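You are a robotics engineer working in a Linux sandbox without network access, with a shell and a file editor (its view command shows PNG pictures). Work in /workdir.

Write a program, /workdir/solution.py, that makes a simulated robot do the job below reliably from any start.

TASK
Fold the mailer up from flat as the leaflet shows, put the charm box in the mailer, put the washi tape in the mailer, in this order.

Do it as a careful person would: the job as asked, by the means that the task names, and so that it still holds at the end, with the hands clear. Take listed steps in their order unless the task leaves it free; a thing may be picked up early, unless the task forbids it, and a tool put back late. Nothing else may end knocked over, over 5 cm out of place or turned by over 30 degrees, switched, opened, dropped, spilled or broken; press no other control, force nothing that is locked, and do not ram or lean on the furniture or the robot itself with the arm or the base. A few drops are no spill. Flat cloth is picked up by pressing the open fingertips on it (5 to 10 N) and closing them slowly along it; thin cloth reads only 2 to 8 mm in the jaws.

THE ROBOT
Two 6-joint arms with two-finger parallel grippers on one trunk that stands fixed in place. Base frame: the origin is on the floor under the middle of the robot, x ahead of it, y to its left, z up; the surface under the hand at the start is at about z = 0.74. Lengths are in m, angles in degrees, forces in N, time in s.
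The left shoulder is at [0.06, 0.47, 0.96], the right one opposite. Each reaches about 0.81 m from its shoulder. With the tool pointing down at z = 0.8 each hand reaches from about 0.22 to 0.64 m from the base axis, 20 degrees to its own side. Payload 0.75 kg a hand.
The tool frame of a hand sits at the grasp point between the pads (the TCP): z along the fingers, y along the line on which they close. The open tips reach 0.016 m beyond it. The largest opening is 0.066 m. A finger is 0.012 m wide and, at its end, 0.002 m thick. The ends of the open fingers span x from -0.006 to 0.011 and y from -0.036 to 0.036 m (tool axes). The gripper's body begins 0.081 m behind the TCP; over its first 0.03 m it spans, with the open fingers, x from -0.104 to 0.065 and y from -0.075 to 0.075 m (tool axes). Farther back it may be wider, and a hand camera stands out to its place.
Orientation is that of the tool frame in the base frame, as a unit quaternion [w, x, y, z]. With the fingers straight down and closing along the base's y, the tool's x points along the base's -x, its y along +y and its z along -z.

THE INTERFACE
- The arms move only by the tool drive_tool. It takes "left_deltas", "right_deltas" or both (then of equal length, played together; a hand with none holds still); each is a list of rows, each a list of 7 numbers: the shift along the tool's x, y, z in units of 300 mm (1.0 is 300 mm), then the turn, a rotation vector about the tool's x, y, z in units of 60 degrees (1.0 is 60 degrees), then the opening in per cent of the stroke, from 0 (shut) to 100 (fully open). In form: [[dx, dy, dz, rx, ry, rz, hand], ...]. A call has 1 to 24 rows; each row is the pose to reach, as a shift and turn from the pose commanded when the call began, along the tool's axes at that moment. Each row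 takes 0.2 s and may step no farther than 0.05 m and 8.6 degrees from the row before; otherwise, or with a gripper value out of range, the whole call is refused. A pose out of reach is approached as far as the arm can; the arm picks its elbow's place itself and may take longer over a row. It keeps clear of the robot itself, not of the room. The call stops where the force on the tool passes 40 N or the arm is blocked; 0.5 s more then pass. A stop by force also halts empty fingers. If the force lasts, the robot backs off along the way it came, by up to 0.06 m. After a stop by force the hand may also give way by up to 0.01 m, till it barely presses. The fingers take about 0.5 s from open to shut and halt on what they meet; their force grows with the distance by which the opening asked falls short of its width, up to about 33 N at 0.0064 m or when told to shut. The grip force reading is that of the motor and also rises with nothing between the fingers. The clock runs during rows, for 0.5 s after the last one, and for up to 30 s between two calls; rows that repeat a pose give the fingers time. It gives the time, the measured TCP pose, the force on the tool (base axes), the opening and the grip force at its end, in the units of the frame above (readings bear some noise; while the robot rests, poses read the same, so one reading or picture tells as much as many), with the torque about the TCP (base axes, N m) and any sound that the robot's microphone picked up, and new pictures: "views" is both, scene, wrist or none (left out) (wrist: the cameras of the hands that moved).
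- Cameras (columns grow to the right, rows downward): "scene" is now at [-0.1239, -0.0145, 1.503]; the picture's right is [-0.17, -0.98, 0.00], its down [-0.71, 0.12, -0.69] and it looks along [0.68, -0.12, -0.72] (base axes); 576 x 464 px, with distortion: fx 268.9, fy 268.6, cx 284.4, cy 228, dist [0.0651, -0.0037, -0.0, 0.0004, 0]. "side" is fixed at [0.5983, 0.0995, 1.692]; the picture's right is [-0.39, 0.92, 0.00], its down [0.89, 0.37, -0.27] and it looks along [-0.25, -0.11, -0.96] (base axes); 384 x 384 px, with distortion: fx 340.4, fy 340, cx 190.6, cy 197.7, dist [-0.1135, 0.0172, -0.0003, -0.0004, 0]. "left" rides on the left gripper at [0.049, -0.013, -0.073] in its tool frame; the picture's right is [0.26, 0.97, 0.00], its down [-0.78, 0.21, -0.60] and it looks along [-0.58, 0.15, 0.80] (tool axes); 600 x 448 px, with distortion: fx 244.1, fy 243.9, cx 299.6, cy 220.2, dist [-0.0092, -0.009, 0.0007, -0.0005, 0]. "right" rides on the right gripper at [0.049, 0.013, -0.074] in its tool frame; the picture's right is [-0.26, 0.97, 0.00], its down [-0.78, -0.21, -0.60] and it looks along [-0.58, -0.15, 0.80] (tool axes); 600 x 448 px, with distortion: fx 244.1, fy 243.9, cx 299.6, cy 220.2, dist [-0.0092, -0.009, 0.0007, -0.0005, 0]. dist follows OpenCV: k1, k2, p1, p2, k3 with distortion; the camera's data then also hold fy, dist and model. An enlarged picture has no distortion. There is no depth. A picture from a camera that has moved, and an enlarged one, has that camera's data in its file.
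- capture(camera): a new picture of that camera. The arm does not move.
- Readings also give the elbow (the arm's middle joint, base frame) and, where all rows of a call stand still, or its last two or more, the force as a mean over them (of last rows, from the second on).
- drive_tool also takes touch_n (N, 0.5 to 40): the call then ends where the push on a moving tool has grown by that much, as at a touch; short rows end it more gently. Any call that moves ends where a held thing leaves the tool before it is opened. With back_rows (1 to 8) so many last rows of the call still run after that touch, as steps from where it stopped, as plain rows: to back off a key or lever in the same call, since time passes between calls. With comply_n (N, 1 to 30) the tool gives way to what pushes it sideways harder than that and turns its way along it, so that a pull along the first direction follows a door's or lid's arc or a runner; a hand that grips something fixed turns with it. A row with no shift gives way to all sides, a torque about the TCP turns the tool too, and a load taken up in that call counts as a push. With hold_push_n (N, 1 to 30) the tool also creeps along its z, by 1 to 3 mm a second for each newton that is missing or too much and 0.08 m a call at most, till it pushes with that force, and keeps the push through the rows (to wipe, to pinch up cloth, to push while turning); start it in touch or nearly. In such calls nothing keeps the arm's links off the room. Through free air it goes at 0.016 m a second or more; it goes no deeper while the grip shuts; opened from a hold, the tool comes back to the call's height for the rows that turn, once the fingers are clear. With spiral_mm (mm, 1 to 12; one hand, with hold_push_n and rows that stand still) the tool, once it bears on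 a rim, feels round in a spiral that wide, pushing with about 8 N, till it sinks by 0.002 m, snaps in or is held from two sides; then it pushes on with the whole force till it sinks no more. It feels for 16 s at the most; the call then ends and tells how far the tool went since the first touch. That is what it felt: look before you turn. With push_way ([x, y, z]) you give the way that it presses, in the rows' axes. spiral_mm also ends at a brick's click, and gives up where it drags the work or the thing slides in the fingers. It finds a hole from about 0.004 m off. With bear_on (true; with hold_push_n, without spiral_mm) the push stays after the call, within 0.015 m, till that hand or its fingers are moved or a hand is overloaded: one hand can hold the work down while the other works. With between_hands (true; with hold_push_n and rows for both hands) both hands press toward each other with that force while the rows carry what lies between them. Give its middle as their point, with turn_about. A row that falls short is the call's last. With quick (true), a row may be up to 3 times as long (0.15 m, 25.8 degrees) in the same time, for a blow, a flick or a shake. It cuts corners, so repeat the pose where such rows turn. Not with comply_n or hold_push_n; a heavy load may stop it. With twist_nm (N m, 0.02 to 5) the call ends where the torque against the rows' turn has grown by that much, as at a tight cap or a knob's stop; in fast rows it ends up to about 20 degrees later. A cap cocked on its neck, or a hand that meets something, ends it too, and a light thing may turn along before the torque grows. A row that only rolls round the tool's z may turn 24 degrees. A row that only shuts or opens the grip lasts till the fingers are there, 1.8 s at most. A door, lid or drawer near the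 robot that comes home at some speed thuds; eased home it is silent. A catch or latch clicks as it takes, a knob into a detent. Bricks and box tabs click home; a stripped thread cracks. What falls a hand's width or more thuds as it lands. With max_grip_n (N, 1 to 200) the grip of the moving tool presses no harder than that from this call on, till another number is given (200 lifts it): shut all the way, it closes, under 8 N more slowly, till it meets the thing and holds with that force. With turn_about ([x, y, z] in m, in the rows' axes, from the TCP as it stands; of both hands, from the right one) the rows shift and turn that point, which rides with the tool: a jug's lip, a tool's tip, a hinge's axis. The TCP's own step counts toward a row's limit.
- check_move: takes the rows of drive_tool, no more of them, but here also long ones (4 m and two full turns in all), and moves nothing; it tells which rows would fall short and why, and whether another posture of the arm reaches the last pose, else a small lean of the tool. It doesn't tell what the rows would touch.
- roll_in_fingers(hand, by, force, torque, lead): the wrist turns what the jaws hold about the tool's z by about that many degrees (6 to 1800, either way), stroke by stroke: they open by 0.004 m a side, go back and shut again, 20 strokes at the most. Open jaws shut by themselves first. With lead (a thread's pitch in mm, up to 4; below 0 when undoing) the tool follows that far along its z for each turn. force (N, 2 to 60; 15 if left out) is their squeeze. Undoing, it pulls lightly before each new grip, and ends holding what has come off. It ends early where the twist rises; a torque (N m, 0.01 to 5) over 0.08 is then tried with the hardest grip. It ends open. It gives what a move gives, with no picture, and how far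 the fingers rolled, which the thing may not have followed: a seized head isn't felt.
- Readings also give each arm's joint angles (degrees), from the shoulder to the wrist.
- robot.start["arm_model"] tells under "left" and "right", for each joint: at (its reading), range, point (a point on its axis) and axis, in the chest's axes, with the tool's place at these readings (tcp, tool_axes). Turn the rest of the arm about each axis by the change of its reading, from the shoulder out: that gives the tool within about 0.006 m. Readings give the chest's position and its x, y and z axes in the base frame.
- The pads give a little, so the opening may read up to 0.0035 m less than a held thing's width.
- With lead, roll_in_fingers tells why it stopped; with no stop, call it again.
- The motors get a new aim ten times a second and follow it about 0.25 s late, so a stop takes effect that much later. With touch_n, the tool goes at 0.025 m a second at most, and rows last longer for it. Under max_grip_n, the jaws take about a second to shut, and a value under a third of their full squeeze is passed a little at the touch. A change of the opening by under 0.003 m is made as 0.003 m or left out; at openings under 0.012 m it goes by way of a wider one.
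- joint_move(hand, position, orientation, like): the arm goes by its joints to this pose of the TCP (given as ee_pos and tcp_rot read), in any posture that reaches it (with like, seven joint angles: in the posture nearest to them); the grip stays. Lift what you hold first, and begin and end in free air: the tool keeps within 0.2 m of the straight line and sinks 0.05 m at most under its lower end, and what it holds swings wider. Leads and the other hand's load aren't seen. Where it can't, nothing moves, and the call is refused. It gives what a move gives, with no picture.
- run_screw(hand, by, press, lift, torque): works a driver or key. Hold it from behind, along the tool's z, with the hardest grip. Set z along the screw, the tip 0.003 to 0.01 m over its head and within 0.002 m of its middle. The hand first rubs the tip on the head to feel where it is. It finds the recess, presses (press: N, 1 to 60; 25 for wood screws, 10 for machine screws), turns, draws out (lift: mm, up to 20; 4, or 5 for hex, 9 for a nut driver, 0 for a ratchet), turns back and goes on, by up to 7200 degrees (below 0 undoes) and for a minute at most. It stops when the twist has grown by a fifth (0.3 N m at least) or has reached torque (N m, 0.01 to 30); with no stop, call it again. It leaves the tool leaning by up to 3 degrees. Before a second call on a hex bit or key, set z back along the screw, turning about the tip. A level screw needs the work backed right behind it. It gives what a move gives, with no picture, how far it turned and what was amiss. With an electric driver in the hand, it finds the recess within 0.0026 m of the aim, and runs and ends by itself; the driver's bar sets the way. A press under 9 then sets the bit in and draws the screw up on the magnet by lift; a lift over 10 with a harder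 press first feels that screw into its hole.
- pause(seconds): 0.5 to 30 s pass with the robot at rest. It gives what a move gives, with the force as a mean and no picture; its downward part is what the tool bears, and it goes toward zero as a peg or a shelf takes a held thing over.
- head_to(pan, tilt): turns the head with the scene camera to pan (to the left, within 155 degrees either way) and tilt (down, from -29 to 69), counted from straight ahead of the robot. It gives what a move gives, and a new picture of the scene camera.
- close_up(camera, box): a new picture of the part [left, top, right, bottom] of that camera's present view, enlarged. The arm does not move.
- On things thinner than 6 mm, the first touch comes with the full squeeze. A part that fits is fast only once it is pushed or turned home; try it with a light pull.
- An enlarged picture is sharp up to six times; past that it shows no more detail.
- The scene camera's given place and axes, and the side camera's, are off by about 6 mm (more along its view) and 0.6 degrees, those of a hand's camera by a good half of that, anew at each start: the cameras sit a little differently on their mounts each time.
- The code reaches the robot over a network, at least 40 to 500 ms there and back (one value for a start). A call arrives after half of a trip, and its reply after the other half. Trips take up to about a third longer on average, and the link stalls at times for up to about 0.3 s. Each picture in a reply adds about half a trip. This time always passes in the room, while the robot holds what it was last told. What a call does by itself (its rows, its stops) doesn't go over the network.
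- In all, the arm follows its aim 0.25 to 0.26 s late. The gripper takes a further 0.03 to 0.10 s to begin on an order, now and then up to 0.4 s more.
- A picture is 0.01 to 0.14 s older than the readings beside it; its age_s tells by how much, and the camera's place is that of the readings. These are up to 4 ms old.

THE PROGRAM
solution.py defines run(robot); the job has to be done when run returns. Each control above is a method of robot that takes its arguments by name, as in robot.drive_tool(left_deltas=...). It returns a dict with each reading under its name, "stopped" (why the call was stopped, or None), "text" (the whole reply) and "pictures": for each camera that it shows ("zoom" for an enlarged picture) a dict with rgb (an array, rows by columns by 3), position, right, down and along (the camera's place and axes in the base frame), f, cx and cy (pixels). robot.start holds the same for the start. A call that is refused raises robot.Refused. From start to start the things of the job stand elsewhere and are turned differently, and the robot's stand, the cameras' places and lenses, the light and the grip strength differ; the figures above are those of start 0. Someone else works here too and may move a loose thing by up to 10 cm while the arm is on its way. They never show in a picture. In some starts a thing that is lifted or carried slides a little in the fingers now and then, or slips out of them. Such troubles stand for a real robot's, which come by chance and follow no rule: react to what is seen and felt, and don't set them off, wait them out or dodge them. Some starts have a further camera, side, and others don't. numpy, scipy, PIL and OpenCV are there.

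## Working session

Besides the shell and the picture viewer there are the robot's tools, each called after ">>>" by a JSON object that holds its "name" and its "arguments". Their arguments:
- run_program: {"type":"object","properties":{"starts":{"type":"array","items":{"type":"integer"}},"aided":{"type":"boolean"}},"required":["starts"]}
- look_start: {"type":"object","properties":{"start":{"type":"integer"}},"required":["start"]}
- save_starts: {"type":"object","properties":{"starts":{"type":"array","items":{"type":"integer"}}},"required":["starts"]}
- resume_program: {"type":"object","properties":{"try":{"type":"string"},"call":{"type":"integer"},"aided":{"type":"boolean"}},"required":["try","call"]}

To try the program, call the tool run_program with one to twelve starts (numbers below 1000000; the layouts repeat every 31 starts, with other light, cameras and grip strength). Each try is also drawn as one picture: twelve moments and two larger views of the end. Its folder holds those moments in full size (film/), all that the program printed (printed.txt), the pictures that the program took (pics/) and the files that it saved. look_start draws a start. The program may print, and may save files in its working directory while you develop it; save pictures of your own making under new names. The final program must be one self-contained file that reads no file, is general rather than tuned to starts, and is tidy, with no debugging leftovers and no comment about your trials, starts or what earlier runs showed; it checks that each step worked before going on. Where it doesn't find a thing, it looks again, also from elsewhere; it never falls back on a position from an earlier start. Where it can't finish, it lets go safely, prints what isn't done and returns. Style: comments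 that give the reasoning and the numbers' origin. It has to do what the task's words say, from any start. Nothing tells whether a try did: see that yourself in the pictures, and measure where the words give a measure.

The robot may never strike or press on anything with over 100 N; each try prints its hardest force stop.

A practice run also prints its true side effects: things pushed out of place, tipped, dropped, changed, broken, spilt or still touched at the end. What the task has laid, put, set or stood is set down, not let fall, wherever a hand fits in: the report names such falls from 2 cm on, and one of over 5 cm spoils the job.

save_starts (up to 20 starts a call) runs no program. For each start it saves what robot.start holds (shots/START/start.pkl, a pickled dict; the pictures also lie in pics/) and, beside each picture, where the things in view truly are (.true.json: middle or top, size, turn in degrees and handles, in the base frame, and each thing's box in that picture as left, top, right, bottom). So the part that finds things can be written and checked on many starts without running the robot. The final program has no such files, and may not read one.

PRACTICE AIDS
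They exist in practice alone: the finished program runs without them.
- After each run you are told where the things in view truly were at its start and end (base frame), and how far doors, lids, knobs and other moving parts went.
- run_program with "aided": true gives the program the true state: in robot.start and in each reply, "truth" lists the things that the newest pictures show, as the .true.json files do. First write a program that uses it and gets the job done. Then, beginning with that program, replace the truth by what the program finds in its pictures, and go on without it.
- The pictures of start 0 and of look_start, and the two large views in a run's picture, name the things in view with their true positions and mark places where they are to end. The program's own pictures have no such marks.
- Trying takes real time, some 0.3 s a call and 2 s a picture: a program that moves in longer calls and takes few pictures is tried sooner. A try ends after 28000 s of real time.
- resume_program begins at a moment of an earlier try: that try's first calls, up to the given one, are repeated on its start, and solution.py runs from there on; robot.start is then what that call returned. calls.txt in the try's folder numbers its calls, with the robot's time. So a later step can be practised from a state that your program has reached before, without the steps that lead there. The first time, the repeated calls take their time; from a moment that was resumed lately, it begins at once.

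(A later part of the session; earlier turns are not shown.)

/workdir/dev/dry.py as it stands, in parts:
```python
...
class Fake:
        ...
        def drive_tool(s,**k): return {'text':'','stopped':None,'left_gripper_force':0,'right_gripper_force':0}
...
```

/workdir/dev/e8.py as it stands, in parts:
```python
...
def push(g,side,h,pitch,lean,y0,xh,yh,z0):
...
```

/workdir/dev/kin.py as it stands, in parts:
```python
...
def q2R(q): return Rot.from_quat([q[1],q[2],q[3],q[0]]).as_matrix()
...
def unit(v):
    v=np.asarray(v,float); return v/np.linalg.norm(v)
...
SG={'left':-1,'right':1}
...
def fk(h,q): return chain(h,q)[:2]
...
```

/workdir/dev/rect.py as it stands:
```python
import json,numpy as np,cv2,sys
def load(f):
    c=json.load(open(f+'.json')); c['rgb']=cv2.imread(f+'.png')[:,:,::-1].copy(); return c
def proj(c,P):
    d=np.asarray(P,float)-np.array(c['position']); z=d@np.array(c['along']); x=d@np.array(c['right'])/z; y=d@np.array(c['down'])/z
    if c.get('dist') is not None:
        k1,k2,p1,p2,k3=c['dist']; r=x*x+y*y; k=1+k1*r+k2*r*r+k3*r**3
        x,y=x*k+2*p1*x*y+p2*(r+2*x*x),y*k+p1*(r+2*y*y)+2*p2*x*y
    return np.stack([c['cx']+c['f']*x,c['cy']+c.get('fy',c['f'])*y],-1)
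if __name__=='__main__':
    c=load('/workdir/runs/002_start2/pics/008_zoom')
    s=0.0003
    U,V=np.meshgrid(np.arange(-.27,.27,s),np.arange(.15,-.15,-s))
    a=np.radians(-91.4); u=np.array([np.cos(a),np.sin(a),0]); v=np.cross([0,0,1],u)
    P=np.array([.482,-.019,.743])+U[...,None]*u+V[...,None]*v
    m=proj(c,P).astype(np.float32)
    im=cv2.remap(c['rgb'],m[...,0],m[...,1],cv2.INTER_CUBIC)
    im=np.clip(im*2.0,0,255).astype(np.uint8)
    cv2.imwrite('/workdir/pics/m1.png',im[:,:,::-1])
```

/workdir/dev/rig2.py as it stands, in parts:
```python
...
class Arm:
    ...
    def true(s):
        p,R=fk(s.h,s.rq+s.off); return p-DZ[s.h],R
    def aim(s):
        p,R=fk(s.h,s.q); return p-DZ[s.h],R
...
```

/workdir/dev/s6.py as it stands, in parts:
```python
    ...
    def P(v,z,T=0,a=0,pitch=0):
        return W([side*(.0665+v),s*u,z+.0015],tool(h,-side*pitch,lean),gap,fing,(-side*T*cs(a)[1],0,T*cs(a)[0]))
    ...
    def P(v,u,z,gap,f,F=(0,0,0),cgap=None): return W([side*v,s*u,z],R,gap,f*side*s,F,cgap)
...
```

View /tmp/m.png

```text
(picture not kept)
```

```bash
cd /workdir/dev; python3 - <<'P'
import pickle,json,glob
from kin import *
from rect import proj
rng=np.random.default_rng(0)
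def med(c,P):
    uv=np.round(proj(c,P)).astype(int); H,W=c['rgb'].shape[:2]
    ok=(uv[:,0]>=0)&(uv[:,0]<W)&(uv[:,1]>=0)&(uv[:,1]<H)
    if ok.sum()<20: return None
    v=c['rgb'][uv[ok,1],uv[ok,0]].astype(float); v=v[v.max(1)>np.percentile(v.max(1),50)-1]
    return np.median(v,0).astype(int)
for i in range(20):
    s=pickle.load(open(f'../shots/{i}/start.pkl','rb'))
    T={x['name']:x for x in json.load(open(glob.glob(f'../shots/{i}/pics/*side.true.json')[0]))['things']}
    c0=np.array(T['mailer']['centre']); o=[]
    for k in ('scene','left','right'):
        c=s['pictures'][k]
        teal=med(c,c0+np.c_[rng.uniform(-.06,.06,(300,2)),np.zeros(300)])
        tab=med(c,np.c_[rng.uniform(.36,.55,300),rng.choice([-1,1],300)*rng.uniform(.3,.4,300),np.full(300,.74)])
        dark=np.median(c['rgb'][-60:,:60].reshape(-1,3),0).astype(int)
        o.append(f'{teal} {tab} {dark}')
    print(i,' | '.join(o))
# fingertips
for h in SG:
  out=[]
  for i in range(20):
    s=pickle.load(open(f'../shots/{i}/start.pkl','rb')); c=s['pictures'][h]
    p=np.array(s[h+'_ee_pos']); R=q2R(s[h+'_tcp_rot']); row=[]
    for f in (-1,1):
        u=proj(c,p+R@[.0055,f*.033,.016]); w=proj(c,p+R@[.0055,f*.05,-.01]); d=unit(u-w)
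        im=cv2.GaussianBlur(c['rgb'],(0,0),1).max(2)
        yy,xx=np.nonzero(im<75); P=np.c_[xx,yy]; P=P[np.linalg.norm(P-u,axis=1)<25]
        row+=list(P[np.argmax(P@d)]-u)
    out.append(row)
  print(h,np.round(out).astype(int).T, np.median(out,0))
P
```

```text
0 [ 63 129 126] [209 185 144] [41 41 39] | [ 74 147 144] [208 184 143] [45 43 37] | [ 61 125 125] [208 185 148] [30 29 27]
1 [ 63 127 124] [202 177 139] [140 135 121] | [ 73 152 154] [217 201 163] [39 39 35] | [ 59 121 119] [183 163 128] [25 24 22]
2 [46 97 96] [157 142 107] [34 35 35] | [214 204 165] [220 211 173] [38 41 38] | [ 49 107 109] [177 165 134] [24 25 23]
3 [ 62 124 125] [197 171 134] [61 59 58] | [ 69 142 144] [197 177 141] [40 39 36] | [ 63 127 125] [191 167 132] [34 32 30]
4 [ 66 133 130] [195 173 134] [62 63 63] | [40 38 33] [155 136 104] [25 24 21] | [ 58 118 116] [177 156 119] [27 26 23]
5 [ 67 144 149] [221 209 173] [55 58 62] | [ 71 141 142] [224 195 158] [42 39 35] | [ 74 154 160] [239 221 183] [36 37 35]
6 [ 65 131 129] [209 185 145] [65 64 64] | [ 66 136 135] [186 168 131] [38 37 33] | [ 63 128 124] [218 195 152] [35 34 30]
7 [ 51 109 106] [172 156 120] [50 51 51] | [ 66 136 131] [195 176 134] [38 37 31] | [ 62 129 125] [188 167 127] [31 31 28]
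8 [ 58 117 114] [186 167 129] [54 55 54] | [ 62 125 120] [200 176 134] [33 32 27] | [ 56 118 114] [203 182 142] [26 26 23]
9 [ 60 129 133] [194 181 149] [39 41 42] | [ 63 136 139] [188 175 141] [38 39 35] | [ 59 134 139] [189 182 153] [26 29 28]
10 [ 52 110 111] [175 159 129] [48 51 52] | [ 51 105 104] [152 136 104] [28 27 24] | [ 61 118 115] [219 182 145] [31 29 25]
11 [ 71 147 143] [224 206 160] [202 204 184] | [ 66 137 132] [207 189 145] [40 40 35] | [ 75 147 138] [234 203 154] [38 35 29]
12 [ 57 110 101] [182 155 112] [48 46 42] | [48 97 92] [160 141 105] [24 23 18] | [41 40 34] [177 160 121] [27 27 24]
13 [ 55 113 110] [176 157 121] [50 51 50] | [ 69 136 132] [205 180 137] [37 35 30] | [ 71 136 127] [234 202 152] [33 31 25]
14 [ 76 147 133] [230 202 149] [52 49 44] | [ 83 164 152] [214 192 141] [42 40 32] | [ 62 123 111] [200 173 127] [32 30 24]
15 [ 57 123 125] [185 170 137] [72 74 76] | [ 50 107 105] [154 142 109] [32 32 28] | [ 57 125 126] [177 167 131] [28 31 28]
16 [ 53 113 112] [177 163 126] [43 45 44] | [ 67 139 137] [196 178 139] [33 33 30] | [ 54 103  92] [201 165 119] [29 26 20]
17 [ 55 116 116] [180 165 130] [57 59 58] | [ 63 119 114] [199 167 127] [38 33 27] | [ 61 132 136] [197 182 147] [31 33 30]
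18 [ 60 134 144] [191 184 157] [161 170 168] | [ 71 146 151] [197 181 163] [39 39 37] | [ 51 111 113] [159 147 121] [23 24 22]
19 [ 70 141 138] [230 205 159] [62 62 60] | [ 65 134 131] [194 178 137] [36 36 31] | [53 81 79] [202 185 149] [25 25 23]
left [[  9   1  25  -4   3  -5   0   8  -4 -14 -11   6   1  -3  -9  -3   3   8  -6 -13]
 [-23  -9  -2 -13  -8 -11   3  -2  -6  -5  -8  -4 -15  -5   1 -13  -9  -3   3 -16]
 [ 13   9   9   1  -2   2  -2   7  -5 -11  -6   7  -2   7  -5   3  -3  11  -5  -1]
 [-18  -4  -7 -10  -7  -6   5   0  -3  -1  -4  -1 -13  -2   3  -8  -7   0   4 -10]] [-1.4224 -6.9694  0.1597 -4.1132]
right [[ -1 -11  22   2  -6 -15  -5  -2  -8 -10  -4   0   7   1   0  -5 -10   1   0  -7]
 [  0  -6   9   0   6  -6   7   4  -7   9  -2  -1  -3  -8  -3   3   7  -6   5 -13]
 [  0  -4   4   1  -4  -8  -5  10  -2  -2  -3  -2 -12   8   8   1  -7   6  10   4]
 [ -3 -11  -7  -3   3 -11   5   1 -13   6  -5  -1   2 -13  -6  -2   4 -11   0 -22]] [-2.9134 -0.4591 -0.7632 -2.6624]
```

```bash
cd /workdir; grep -h "short\|resumed\|topped" runs/*/log.txt | cut -c1-260 | sort | uniq | shuf -n 12 --random-source=/dev/zero; python3 - <<'P'
import pickle,glob
seen=set()
for f in sorted(glob.glob('/workdir/runs/0[0-4]*/log.pkl'))[-30:]:
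    try: L=pickle.load(open(f,'rb'))
    except Exception as e: continue
    for tag,cmd,r in L:
        if r.get('stopped') or 'short' in r['text']:
            k=(r.get('stopped') or '')[:20]+str('short' in r['text'])
            if k not in seen:
                seen.add(k); print(f,tag,repr(r.get('stopped')),[x for x in r if x not in ('text','pictures','truth')][:40]); print(r['text'][:420]); print('---')
P
```

```text
['stopped', 'text', 't', 'chest position', 'chest axes', 'head pan, tilt', 'truth', 'pictures']
    ["left hand out of reach, approached as far as the arm can: row 5 (row 5: the arm would meet the robot's body; short by 0.004 m and 0.0 degrees)"]
    ["left hand out of reach, approached as far as the arm can: row 6 (row 6: the arm would meet the robot's body; short by 0.004 m and 0.0 degrees)"]
    ["left hand out of reach, approached as far as the arm can: row 7 (row 7: the arm would meet the robot's body; short by 0.009 m and 0.0 degrees)"]
    ["left hand out of reach, approached as far as the arm can: row 7 (row 7: the arm would meet the robot's body; short by 0.023 m and 6.0 degrees)"]
   resumed after stopped in row 3 (left hand): 
   resumed after stopped in row 3 (right hand):
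   resumed after stopped in row 4 (right hand):
#17 lift r t=30.7 tip=[-116  -38   11] err=[ -8   2 -37] rot=2.7 F=[0.4, 0.9, 2.0] gap=66 q1=33 q4=16 stopped in row 4 (left hand): the force on the tool passed its limit at 40 N (the readings are from after the stop); the commanded pose is now the measured on
#170 roll l t=306.0 tip=[ 2 76 39] err=[ 2 -2  5] rot=0.8 F=[0.0, -0.5, 0.8] gap=33.4/1 q1=40 q4=55 stopped in row 3 (left hand): the held thing left the tool; the commanded pose is now the measured one
#172 roll l t=308.5 tip=[ 6 85 39] err=[ 6 -4 12] rot=1.6 F=[-0.4, 1.3, 0.1] gap=21.7/3 q1=41 q4=59 stopped in row 3 (left hand): the held thing left the tool; the commanded pose is now the measured one
#208 unpress r t=370.3 tip=[  4 -45  93] err=[ 4 11 42] rot=1.4 F=[-3.3, -2.2, 6.5] gap=61.6/0 q1=37 q4=47 stopped in row 5 (right hand): the force on the tool passed its limit at 49 N (the readings are from after the stop); the commanded pose is now the measu
/workdir/runs/023_start2/log.pkl fold None ['stopped', 't', 'left_ee_pos', 'left_tcp_rot', 'left_force', 'left_torque', 'left_finger_gap', 'left_gripper_force', 'left_joint angles', 'left_elbow', 'left hand out of reach, approached as far as the arm can', 'right_ee_pos', 'right_tcp_rot', 'right_force', 'right_torque', 'right_finger_gap', 'right_gripper_force', 'right_joint angles', 'right_elbow', "left joints allow a turn about the tool's z of", 'chest position', 'chest axes', 'head pan, tilt']
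t: 59.7
left_ee_pos: [0.4642, 0.0815, 0.7843]
left_tcp_rot: [0.324, 0.567, 0.756, -0.033]
left_force: [4.5, -3.8, -3.9]
left_torque: [0.07, 0.02, -0.01]
left_finger_gap: 0.0
left_gripper_force: 22.7
left_joint angles: [44.2, 37.9, 0.0, 98.7, -9.4, 5.4, -20.5]
left_elbow: [0.2261, 0.3089, 1.1601]
left hand out of reach, approached as far as the arm can: row 2 (row 2: the arm can't take that pose from this posture; sho
---
/workdir/runs/024_start2/log.pkl trap 'stopped in row 4 (left hand): the held thing left the tool; the commanded pose is now the measured one' ['stopped', 't', 'left_ee_pos', 'left_tcp_rot', 'left_force', 'left_torque', 'left_finger_gap', 'left_gripper_force', 'left_joint angles', 'left_elbow', 'right_ee_pos', 'right_tcp_rot', 'right_force', 'right_torque', 'right_finger_gap', 'right_gripper_force', 'right_joint angles', 'right_elbow', "left joints allow a turn about the tool's z of", "right joints allow a turn about the tool's z of", 'chest position', 'chest axes', 'head pan, tilt', 'stopped in row 4 (left hand)']
t: 49.4
left_ee_pos: [0.5064, 0.0891, 0.7905]
left_tcp_rot: [0.011, 0.496, 0.792, -0.356]
left_force: [0.8, 0.7, 0.5]
left_torque: [-0.02, 0.21, -0.06]
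left_finger_gap: 0.0338
left_gripper_force: 4.4
left_joint angles: [27.4, 63.8, 0.0, 45.5, 42.8, 77.6, -49.0]
left_elbow: [0.3219, 0.3339, 1.039]
right_ee_pos: [0.5386, -0.0904, 0.7978]
right_tcp_rot: [0.067, -0.096, 0.918, 0.379]
right_force: [1.1, 1.4, 0.2]
right_to
---
/workdir/runs/024_start2/log.pkl close 'stopped in row 3 (left hand): the held thing left the tool; the commanded pose is now the measured one' ['stopped', 't', 'left_ee_pos', 'left_tcp_rot', 'left_force', 'left_torque', 'left_finger_gap', 'left_gripper_force', 'left_joint angles', 'left_elbow', 'right_ee_pos', 'right_tcp_rot', 'right_force', 'right_torque', 'right_finger_gap', 'right_gripper_force', 'right_joint angles', 'right_elbow', "left joints allow a turn about the tool's z of", "right joints allow a turn about the tool's z of", 'chest position', 'chest axes', 'head pan, tilt', 'stopped in row 3 (left hand)']
t: 51.9
left_ee_pos: [0.5073, 0.0884, 0.7937]
left_tcp_rot: [0.01, 0.494, 0.793, -0.356]
left_force: [0.1, 0.8, 1.6]
left_torque: [-0.01, 0.19, -0.08]
left_finger_gap: 0.0247
left_gripper_force: 6.0
left_joint angles: [27.4, 63.6, 0.0, 45.2, 42.8, 77.8, -48.4]
left_elbow: [0.3219, 0.3339, 1.0401]
right_ee_pos: [0.5617, -0.1429, 0.8068]
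right_tcp_rot: [0.077, -0.1, 0.914, 0.384]
right_force: [0.9, 0.4, 0.7]
right_torq
---
/workdir/runs/032_start2/log.pkl under "stopped in row 7 (left hand): the force on the tool passed its limit at 44 N (the readings are from after the stop) (hand on the robot's body); the commanded pose is now the measured one" ['stopped', 't', 'left_ee_pos', 'left_tcp_rot', 'left_force', 'left_torque', 'left_finger_gap', 'left_gripper_force', 'left_joint angles', 'left_elbow', 'left hand out of reach, approached as far as the arm can', 'right_ee_pos', 'right_tcp_rot', 'right_force', 'right_torque', 'right_finger_gap', 'right_gripper_force', 'right_joint angles', 'right_elbow', "left joints allow a turn about the tool's z of", "right joints allow a turn about the tool's z of", 'chest position', 'chest axes', 'head pan, tilt', 'stops so far', 'stopped in row 7 (left hand)']
t: 117.9
left_ee_pos: [0.327, 0.1735, 0.7967]
left_tcp_rot: [0.405, 0.894, 0.15, 0.123]
left_force: [6.8, -2.5, -2.7]
left_torque: [0.12, 0.32, -0.12]
left_finger_gap: 0.0334
left_gripper_force: 0.1
left_joint angles: [38.8, 22.9, 0.0, 141.0, 147.1, 35.9, 93.7]
left_elbow: [0.1941, 0.3621, 1.213]
left hand out of reach, approached as far as the arm can: row 6 (row 6: the arm would meet the robot's body; short by 0.00
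---
/workdir/runs/034_start2/log.pkl hold 'stopped in row 9 (right hand): the force on the tool passed its limit at 46 N (the readings are from after the stop); the commanded pose is now the measured one' ['stopped', 't', 'left_ee_pos', 'left_tcp_rot', 'left_force', 'left_torque', 'left_finger_gap', 'left_gripper_force', 'left_joint angles', 'left_elbow', 'right_ee_pos', 'right_tcp_rot', 'right_force', 'right_torque', 'right_finger_gap', 'right_gripper_force', 'right_joint angles', 'right_elbow', "right joints allow a turn about the tool's z of", 'chest position', 'chest axes', 'head pan, tilt', 'stops so far', 'stopped in row 9 (right hand)']
t: 80.5
left_ee_pos: [0.4796, 0.2287, 0.8161]
left_tcp_rot: [0.17, 0.624, 0.73, -0.22]
left_force: [-3.6, 1.0, 0.0]
left_torque: [-0.02, -0.11, -0.02]
left_finger_gap: 0.0
left_gripper_force: 22.8
left_joint angles: [17.6, 33.6, 0.0, 96.3, 42.6, 49.7, -91.6]
left_elbow: [0.2651, 0.4049, 1.1769]
right_ee_pos: [0.3998, -0.0442, 0.7605]
right_tcp_rot: [0.078, -0.079, 0.989, 0.094]
right_force: [-0.1, 0.9, 0.4]
right_tor
---
/workdir/runs/040_start2/log.pkl pinch 'stopped in row 3 (right hand): the held thing left the tool; the commanded pose is now the measured one' ['stopped', 't', 'left_ee_pos', 'left_tcp_rot', 'left_force', 'left_mean force', 'left_torque', 'left_finger_gap', 'left_gripper_force', 'left_joint angles', 'left_elbow', 'right_ee_pos', 'right_tcp_rot', 'right_force', 'right_mean force', 'right_torque', 'right_finger_gap', 'right_gripper_force', 'right_joint angles', 'right_elbow', "right joints allow a turn about the tool's z of", 'chest position', 'chest axes', 'head pan, tilt', 'stopped in row 3 (right hand)']
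t: 371.4
left_ee_pos: [0.4029, 0.2106, 0.8923]
left_tcp_rot: [-0.017, -0.078, 0.979, -0.188]
left_force: [-1.3, 0.7, -0.3]
left_mean force: [4.43, -2.59, -1.17]
left_torque: [-0.04, -0.03, 0.01]
left_finger_gap: 0.0
left_gripper_force: 22.6
left_joint angles: [28.3, 14.9, 0.0, 106.7, 25.2, 50.8, 22.5]
left_elbow: [0.1791, 0.406, 1.235]
right_ee_pos: [0.4356, -0.0945, 0.7769]
right_tcp_rot: [0.02, -0.067, 0.998, 0.0]

---
/workdir/runs/042_start2/log.pkl pinch 'stopped in row 4 (right hand): the held thing left the tool; the commanded pose is now the measured one' ['stopped', 't', 'left_ee_pos', 'left_tcp_rot', 'left_force', 'left_mean force', 'left_torque', 'left_finger_gap', 'left_gripper_force', 'left_joint angles', 'left_elbow', 'right_ee_pos', 'right_tcp_rot', 'right_force', 'right_mean force', 'right_torque', 'right_finger_gap', 'right_gripper_force', 'right_joint angles', 'right_elbow', "right joints allow a turn about the tool's z of", 'chest position', 'chest axes', 'head pan, tilt', 'stopped in row 4 (right hand)']
t: 370.8
left_ee_pos: [0.4028, 0.2108, 0.8921]
left_tcp_rot: [-0.017, -0.078, 0.979, -0.188]
left_force: [-2.2, 0.8, -0.2]
left_mean force: [4.76, -2.84, -1.05]
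left_torque: [-0.05, -0.07, 0.0]
left_finger_gap: 0.0
left_gripper_force: 23.3
left_joint angles: [28.3, 14.9, 0.0, 106.6, 25.2, 50.8, 22.5]
left_elbow: [0.1789, 0.4058, 1.2349]
right_ee_pos: [0.4345, -0.0962, 0.7763]
right_tcp_rot: [0.016, -0.066, 0.998, -0.
---
/workdir/runs/044_start2/log.pkl unpress 'stopped in row 5 (right hand): the force on the tool passed its limit at 49 N (the readings are from after the stop); the commanded pose is now the measured one' ['stopped', 't', 'left_ee_pos', 'left_tcp_rot', 'left_force', 'left_torque', 'left_finger_gap', 'left_gripper_force', 'left_joint angles', 'left_elbow', 'right_ee_pos', 'right_tcp_rot', 'right_force', 'right_torque', 'right_finger_gap', 'right_gripper_force', 'right_joint angles', 'right_elbow', "right joints allow a turn about the tool's z of", 'chest position', 'chest axes', 'head pan, tilt', 'stops so far', 'stopped in row 5 (right hand)']
t: 370.3
left_ee_pos: [0.4221, 0.064, 0.7608]
left_tcp_rot: [0.02, -0.087, 0.989, -0.118]
left_force: [-0.5, 0.8, 3.1]
left_torque: [-0.07, -0.02, -0.02]
left_finger_gap: 0.0
left_gripper_force: 22.6
left_joint angles: [45.8, 45.8, 0.0, 79.2, 9.8, 43.5, 49.4]
left_elbow: [0.2389, 0.2858, 1.1269]
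right_ee_pos: [0.4356, -0.0734, 0.8337]
right_tcp_rot: [0.011, -0.065, 0.974, 0.215]
right_force: [-3.3, -2.2, 6.5]
right_t
---
/workdir/runs/044_start2/log.pkl roll 'stopped in row 7 (right hand): the force on the tool passed its limit at 40 N (the readings are from after the stop); the commanded pose is now the measured one' ['stopped', 't', 'left_ee_pos', 'left_tcp_rot', 'left_force', 'left_torque', 'left_finger_gap', 'left_gripper_force', 'left_joint angles', 'left_elbow', 'right_ee_pos', 'right_tcp_rot', 'right_force', 'right_torque', 'right_finger_gap', 'right_gripper_force', 'right_joint angles', 'right_elbow', "right joints allow a turn about the tool's z of", 'chest position', 'chest axes', 'head pan, tilt', 'stops so far', 'stopped in row 7 (right hand)']
t: 373.1
left_ee_pos: [0.4222, 0.0644, 0.761]
left_tcp_rot: [0.021, -0.085, 0.989, -0.116]
left_force: [-0.9, 0.8, 1.2]
left_torque: [-0.06, -0.03, -0.01]
left_finger_gap: 0.0
left_gripper_force: 22.7
left_joint angles: [45.8, 45.7, 0.0, 79.1, 9.5, 43.7, 49.4]
left_elbow: [0.2389, 0.2858, 1.1269]
right_ee_pos: [0.437, -0.0621, 0.8292]
right_tcp_rot: [0.032, -0.065, 0.987, 0.146]
right_force: [2.1, 1.4, 4.6]
right_tor
---
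```

```bash
mkdir -p /workdir/src && cd /workdir/src && cat > a_core.py <<'P'
"""Fold a roll-end mailer up from its flat blank, then put the charm box and the washi tape in it.

The arms are soft and their joint readings are degrees off, so the program first calibrates
arms and cameras on the flat blank. It then follows the leaflet: long walls up, ears in, side
walls up and rolled over the ears till their tabs click into the floor. One hand holds the
floor down while the other folds. Before and after every fold a model of the mailer is fitted
to a picture; a fold that has not taken is made again.

Lengths are in m, forces in N. Joint angles are in radians, all other angles in degrees.
"""
import re
from dataclasses import dataclass, replace

import cv2
import numpy as np
from scipy.optimize import least_squares
from scipy.spatial import cKDTree

X, Y, Z = np.eye(3)
DEG = np.pi / 180
TABLE = 0.74            # height of the table top
TIP = 0.016             # the fingertips lie this far beyond the TCP
STROKE = 0.066          # widest opening
LEFT, RIGHT = 1, -1     # hands and ends of the mailer, by the sign of their y
BACK, FRONT = 1, -1     # long walls, by the sign of their x
HAND_NAME = {LEFT: "left", RIGHT: "right"}
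WALL_NAME = {BACK: "back", FRONT: "front"}


class Blocked(Exception):
    """A move was stopped or fell short."""


class GiveUp(Exception):
    """The job cannot be finished."""


# ---------------------------------------------------------------- geometry

def turn(vector):
    """Rotation matrix of a rotation vector (radians)."""
    return cv2.Rodrigues(np.asarray(vector, float))[0]


def turn_of(matrix):
    """Rotation vector of a rotation matrix."""
    return cv2.Rodrigues(np.ascontiguousarray(matrix))[0].ravel()


def from_quaternion(quaternion):
    w, v = quaternion[0], np.array(quaternion[1:], float)
    return turn(v * 2 * np.arctan2(np.linalg.norm(v), w) / max(np.linalg.norm(v), 1e-12))


def polar(angle):
    return np.array([np.cos(angle * DEG), np.sin(angle * DEG)])


def length(vector):
    return float(np.linalg.norm(vector))


@dataclass
class Place:
    """A frame on the table top: z counts from the table, yaw from the base's x."""
    x: float = 0.0
    y: float = 0.0
    yaw: float = 0.0

    @property
    def axes(self):
        return turn(self.yaw * DEG * Z)

    def to_base(self, points):
        return np.asarray(points, float) @ self.axes.T + [self.x, self.y, TABLE]

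    def from_base(self, points):
        return (np.asarray(points, float) - [self.x, self.y, TABLE]) @ self.axes

    def distance(self, other, radius=0.12):
        """How far a point at that radius can lie apart in the two frames."""
        return length([self.x - other.x, self.y - other.y]) + radius * abs(self.yaw - other.yaw) * DEG


DOWN = np.diag([-1.0, 1.0, -1.0])       # fingers straight down, closing along y


def jaws_along(hand, lean, pitch=0.0):
    """Tool axes with the jaws along y. The tips lean towards the middle and pitch towards +x."""
    return turn(-hand * lean * DEG * X) @ turn(-pitch * DEG * Y) @ DOWN


def jaws_across(hand, lean, pitch=0.0):
    """As jaws_along, but the jaws close along x, and the camera is on the outer side."""
    return turn(-pitch * DEG * Y) @ turn(-hand * lean * DEG * X) @ turn(-hand * 90 * DEG * Z) @ DOWN


# ---------------------------------------------------------------- arms

# Links and joint ranges as robot.start["arm_model"] gives them; its third joint is fixed.
UPPER_ARM, FOREARM, WRIST_TO_TCP = np.array([0.06, 0.0, 0.3]), 0.3, 0.1997
JOINT_LOW = DEG * np.array([-175, -104, 13, -175, -105, -175])
JOINT_HIGH = DEG * np.array([175, 70, 178, 175, 126, 175])
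# How the joints follow their aim, fitted to commanded and measured poses: the sag per N m of
# the arm's weight, the lag from friction, and the stiffness (N m per radian) against a push.
SAG = DEG * np.array([0, 0.14, 0.16, 0.6, 0.5, 0])
FRICTION = DEG * np.array([0.22, 0.75, 0.52, 0.25, 0.2, 0.35])
STIFFNESS = np.array([100, 220, 200, 15, 35, 12.0])


@dataclass
class Aim:
    """A waypoint for one hand, in the frame of the move."""
    tip: tuple                  # where the working fingertip is to be
    axes: np.ndarray            # tool axes
    gap: float = 0.0            # opening
    finger: int = 0             # the working finger, by the sign of its tool y; 0: between the tips
    push: tuple = (0, 0, 0)     # force that the fingertip is to exert there
    squeeze: bool = False       # shut the jaws on something as thick as gap
    swing: bool = False         # go by the joints, which keeps big turns clear of the wrist's limits


def lever(finger, gap):
    """The working fingertip in tool axes."""
    return np.array([0, finger * gap / 2, TIP])


class Arm:
    """Kinematics of one arm, and the difference between what is asked, read and true."""

    def __init__(self, hand, reply):
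        self.hand, self.name = hand, HAND_NAME[hand]
        self.shoulder = np.array([0.06, 0.47 * hand, 0.96])
        self.offset = np.zeros(6)       # true joint angles less their readings
        self.mount = np.zeros(6)        # true place of the hand's camera less the given one
        self.read(reply)
        self.settle()
        self.command = self.forward(self.reading)
        self.gap = self.asked_gap = min(self.opening, STROKE)

    def chain(self, q):
        """TCP, tool axes, and a point on and the direction of each joint's axis."""
        up = -self.hand * Z
        a = turn(q[0] * up)
        b = a @ turn(q[1] * Y)
        c = b @ turn(q[2] * Y)
        d = c @ turn(q[3] * up)
        e = d @ turn(q[4] * Y)
        tool = e @ turn(q[5] * up)
        elbow = self.shoulder + b @ UPPER_ARM
        wrist = elbow + c[:, 2] * FOREARM
        points = np.array([self.shoulder, self.shoulder, elbow, wrist, wrist, wrist])
        axes = np.array([up, b @ Y, c @ Y, d @ up, e @ Y, tool @ up])
        return wrist + tool[:, 2] * WRIST_TO_TCP, tool, points, axes

    def forward(self, q):
        return self.chain(q)[:2]

    def inverse(self, tcp, tool, near=None):
        """Joint angles with the elbow up, and the wrist bent forwards or else as in near."""
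        reach = tcp - WRIST_TO_TCP * tool[:, 2] - self.shoulder
        upper, kink = length(UPPER_ARM), np.arctan2(UPPER_ARM[0], UPPER_ARM[2])
        bend = np.arccos(np.clip((reach @ reach - upper ** 2 - FOREARM ** 2) / (2 * upper * FOREARM), -1, 1))
        tilt = np.arctan2(length(reach[:2]), reach[2]) - np.arctan2(
            FOREARM * np.sin(bend), upper + FOREARM * np.cos(bend))
        heading = np.arctan2(reach[1], reach[0])
        w = (turn(heading * Z) @ turn((tilt + bend) * Y)).T @ tool
        q = np.array([-self.hand * heading, tilt - kink, bend + kink,
                      -self.hand * np.arctan2(w[1, 2], w[0, 2]), np.arccos(np.clip(w[2, 2], -1, 1)),
                      -self.hand * np.arctan2(w[2, 1], -w[2, 0])])
        if near is None:
            return q
        flipped = q * [1, 1, 1, 1, -1, 1] + [0, 0, 0, np.pi, 0, np.pi]
        changes = [(option - near + np.pi) % (2 * np.pi) - np.pi for option in (q, flipped)]
        return near + min(changes, key=lambda change: np.abs(change).sum())

    def sag(self, q):
        """How far the arm's own weight (three point masses, kg) bends each joint."""
        _, tool, points, axes = self.chain(q)
        shoulder, elbow, wrist = points[1:4]
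        torque = np.zeros(6)
        for mass, centre, n in ((0.8, (shoulder + elbow) / 2, 2), (0.9, (elbow + wrist) / 2, 3),
                                (0.9, wrist + 0.07 * tool[:, 2], 6)):
            torque[:n] += (np.cross(centre - points[:n], -9.81 * mass * Z) * axes[:n]).sum(1)
        return SAG * torque

    def read(self, reply):
        coarse = DEG * np.delete(reply[self.name + "_joint angles"], 2)
        # The pose is given with more digits than the joint angles.
        self.reading = self.inverse(np.array(reply[self.name + "_ee_pos"], float),
                                    from_quaternion(reply[self.name + "_tcp_rot"]), coarse)
        self.opening = reply[self.name + "_finger_gap"]
        self.grip_force = reply[self.name + "_gripper_force"]

    def settle(self):
        """Take the arm's present posture for its aim, as the robot does after a stop."""
        self.q = self.reading + self.offset
        self.command = self.forward(self.reading - self.sag(self.q))
        self.lag = np.zeros(6)
        self.push = np.zeros(3)

    def fingertip(self, finger=0):
        """Where the fingertip truly is."""
        tcp, tool = self.forward(self.reading + self.offset)
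        return tcp + tool @ lever(finger, self.opening)

    def command_for(self, q, push, tip):
        """The pose to ask for so that the joints truly come to q while the tip pushes."""
        self.lag = np.clip(self.lag + (q - self.q) / (0.15 * DEG), -1, 1)
        self.q = q
        tcp, tool, points, axes = self.chain(q)
        torque = np.cross(axes, tcp + tool @ tip - points) @ push
        asked = q - self.offset - self.sag(q) + FRICTION * self.lag + torque / STIFFNESS
        return self.forward(np.clip(asked, JOINT_LOW + 0.002, JOINT_HIGH - 0.002))

    def leg(self, aim, place, step):
        """The way to an aim: the number of rows it needs, and a function that makes a row."""
        q0, push0, gap0 = self.q, self.push, self.gap
        tcp0, tool0 = self.forward(q0)
        tip0, tip1 = tcp0 + tool0 @ lever(aim.finger, gap0), place.to_base(aim.tip)
        tool1, push1 = place.axes @ aim.axes, place.axes @ np.array(aim.push, float)
        q1 = self.inverse(tip1 - tool1 @ lever(aim.finger, aim.gap), tool1)
        twist = turn_of(tool0.T @ tool1)
        # A row makes at most 6 degrees, 4 N or 12 mm of opening, so that the arm keeps up.
        rows = max(length(tip1 - tip0) / step, length(twist) / (6 * DEG), length(push1 - push0) / 4,
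                   abs(aim.gap - gap0) / 0.012, np.abs(q1 - q0).max() / (7 * DEG) * aim.swing)

        def row(part):
            self.gap = gap0 + (aim.gap - gap0) * part
            self.push = push0 + (push1 - push0) * part
            tip = lever(aim.finger, self.gap)
            if aim.swing:
                tcp, tool = self.forward(q0 + (q1 - q0) * part)
                tcp = tcp + Z * max(0, min(tip0[2], tip1[2]) - (tcp + tool @ tip)[2])   # no dip on the way
            else:
                tool = tool0 @ turn(twist * part)
                tcp = tip0 + (tip1 - tip0) * part - tool @ tip
            # Openings under 12 mm go by way of wider ones, so none is asked for on the way.
            self.asked_gap = 0.0 if aim.squeeze else max(self.gap, min(aim.gap, 0.012)) * (aim.gap > 0)
            return (*self.command_for(self.inverse(tcp, tool, self.q), self.push, tip), self.asked_gap)

        return rows, row


class Rig:
    """Both arms: turns lists of waypoints into drive_tool calls."""

    def __init__(self, robot):
        self.robot = robot
        self.arms = {hand: Arm(hand, robot.start) for hand in (LEFT, RIGHT)}
        self.heard = ""

    def note(self, reply):
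        for arm in self.arms.values():
            if arm.name + "_ee_pos" in reply:
                arm.read(reply)
        self.heard += str(reply.get("heard", ""))
        return reply

    def move(self, place, paths, step=0.025, wait=0, carrying=False, **options):
        """Take each hand through its waypoints, in step with the other; wait adds rows at rest."""
        rows = {hand: [] for hand in paths}
        for i in range(max(map(len, paths.values()))):
            legs = {hand: self.arms[hand].leg(path[min(i, len(path) - 1)], place, step)
                    for hand, path in paths.items()}
            count = max(1, int(np.ceil(max(need for need, _ in legs.values()) - 1e-6)))
            for hand, (_, row) in legs.items():
                rows[hand] += [row(k / count) for k in range(1, count + 1)]
        return self.play({hand: part + part[-1:] * wait for hand, part in rows.items()}, carrying, options)

    def within_limits(self, rows):
        """Add rows where a step would pass the interface's 0.05 m or 8.6 degrees."""
        last = {hand: self.arms[hand].command for hand in rows}
        result = {hand: [] for hand in rows}
        for row in zip(*rows.values()):
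            steps = {hand: (tcp - last[hand][0], turn_of(last[hand][1].T @ tool), gap)
                     for hand, (tcp, tool, gap) in zip(rows, row)}
            count = int(np.ceil(max(max(length(shift) / 0.048, length(twist) / (8.3 * DEG), 1)
                                    for shift, twist, _ in steps.values())))
            for hand, (shift, twist, gap) in steps.items():
                tcp, tool = last[hand]
                result[hand] += [(tcp + shift * k / count, tool @ turn(twist * k / count), gap)
                                 for k in range(1, count + 1)]
                last[hand] = result[hand][-1][:2]
        return result

    def play(self, rows, carrying, options):
        """Send the rows, 24 to a call. Pictures, if asked for, come with the last call."""
        views = options.pop("views", "none")
        resumed = 0
        while True:
            rows = self.within_limits(rows)
            count = len(next(iter(rows.values())))
            deltas = {}
            for hand, part in rows.items():
                arm = self.arms[hand]
                tcp0, tool0 = arm.command
                deltas[arm.name + "_deltas"] = [
                    np.r_[tool0.T @ (tcp - tcp0) / 0.3, turn_of(tool0.T @ tool) / (60 * DEG),
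                          np.clip(100 * gap / STROKE, 0, 100)].tolist() for tcp, tool, gap in part[:24]]
                arm.command = part[:24][-1][:2]
            reply = self.note(self.robot.drive_tool(**deltas, **options, views=views if count <= 24 else "none"))
            stop = reply["stopped"] or ""
            if "held thing" in stop and not carrying and resumed < 6:
                # Card that swings out from between the fingers counts as a lost load: go on from there.
                resumed += 1
                done = int(re.search(r"row (\d+)", stop).group(1)) - 1
                rows = {hand: rows[hand][done:] if hand in rows else [(*arm.command, arm.asked_gap)] * (count - done)
                        for hand, arm in self.arms.items()}
                for arm in self.arms.values():
                    arm.command = arm.forward(arm.reading - arm.sag(arm.q))
            elif stop or "out of reach" in reply["text"]:
                for hand in self.arms if stop else rows:
                    self.arms[hand].settle()
                raise Blocked(stop or "a pose was out of reach")
            elif count > 24:
                rows = {hand: part[24:] for hand, part in rows.items()}
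            else:
                return reply

P
cat > /tmp/t1.py <<'P'
import sys,pickle
sys.path.insert(0,'/workdir/dev')
import kin
exec(open('/workdir/src/a_core.py').read())
s=pickle.load(open('/workdir/shots/2/start.pkl','rb'))
src=open('/workdir/dev/rig2.py').read()
import os; os.chdir('/tmp')
ns={}; exec(open('/workdir/dev/kin.py').read()+src,ns)
for hand,h in ((1,'left'),(-1,'right')):
    a=Arm(hand,s); q=a.reading
    print(np.abs(a.forward(q)[0]-kin.fk(h,q)[0]).max(),np.abs(a.forward(q)[1]-kin.q2R(s[h+'_tcp_rot'])).max(),np.abs(a.sag(q)-ns['SAG']*ns['grav'](h,q)).max(),
      np.abs(jaws_along(hand,25,7)-ns['ty'](h,25,7)).max(),np.abs(jaws_across(hand,25,7)-ns['tool'](h,7,25)).max(),np.abs(a.inverse(*a.forward(q))-q).max())
P
python3 /tmp/t1.py
```

```text
0.0 8.014422459012849e-16 0.0 0.0 6.245004513516506e-17 2.220446049250313e-16
0.0 8.396061623727746e-16 0.0 0.0 6.245004513516506e-17 4.440892098500626e-16
```

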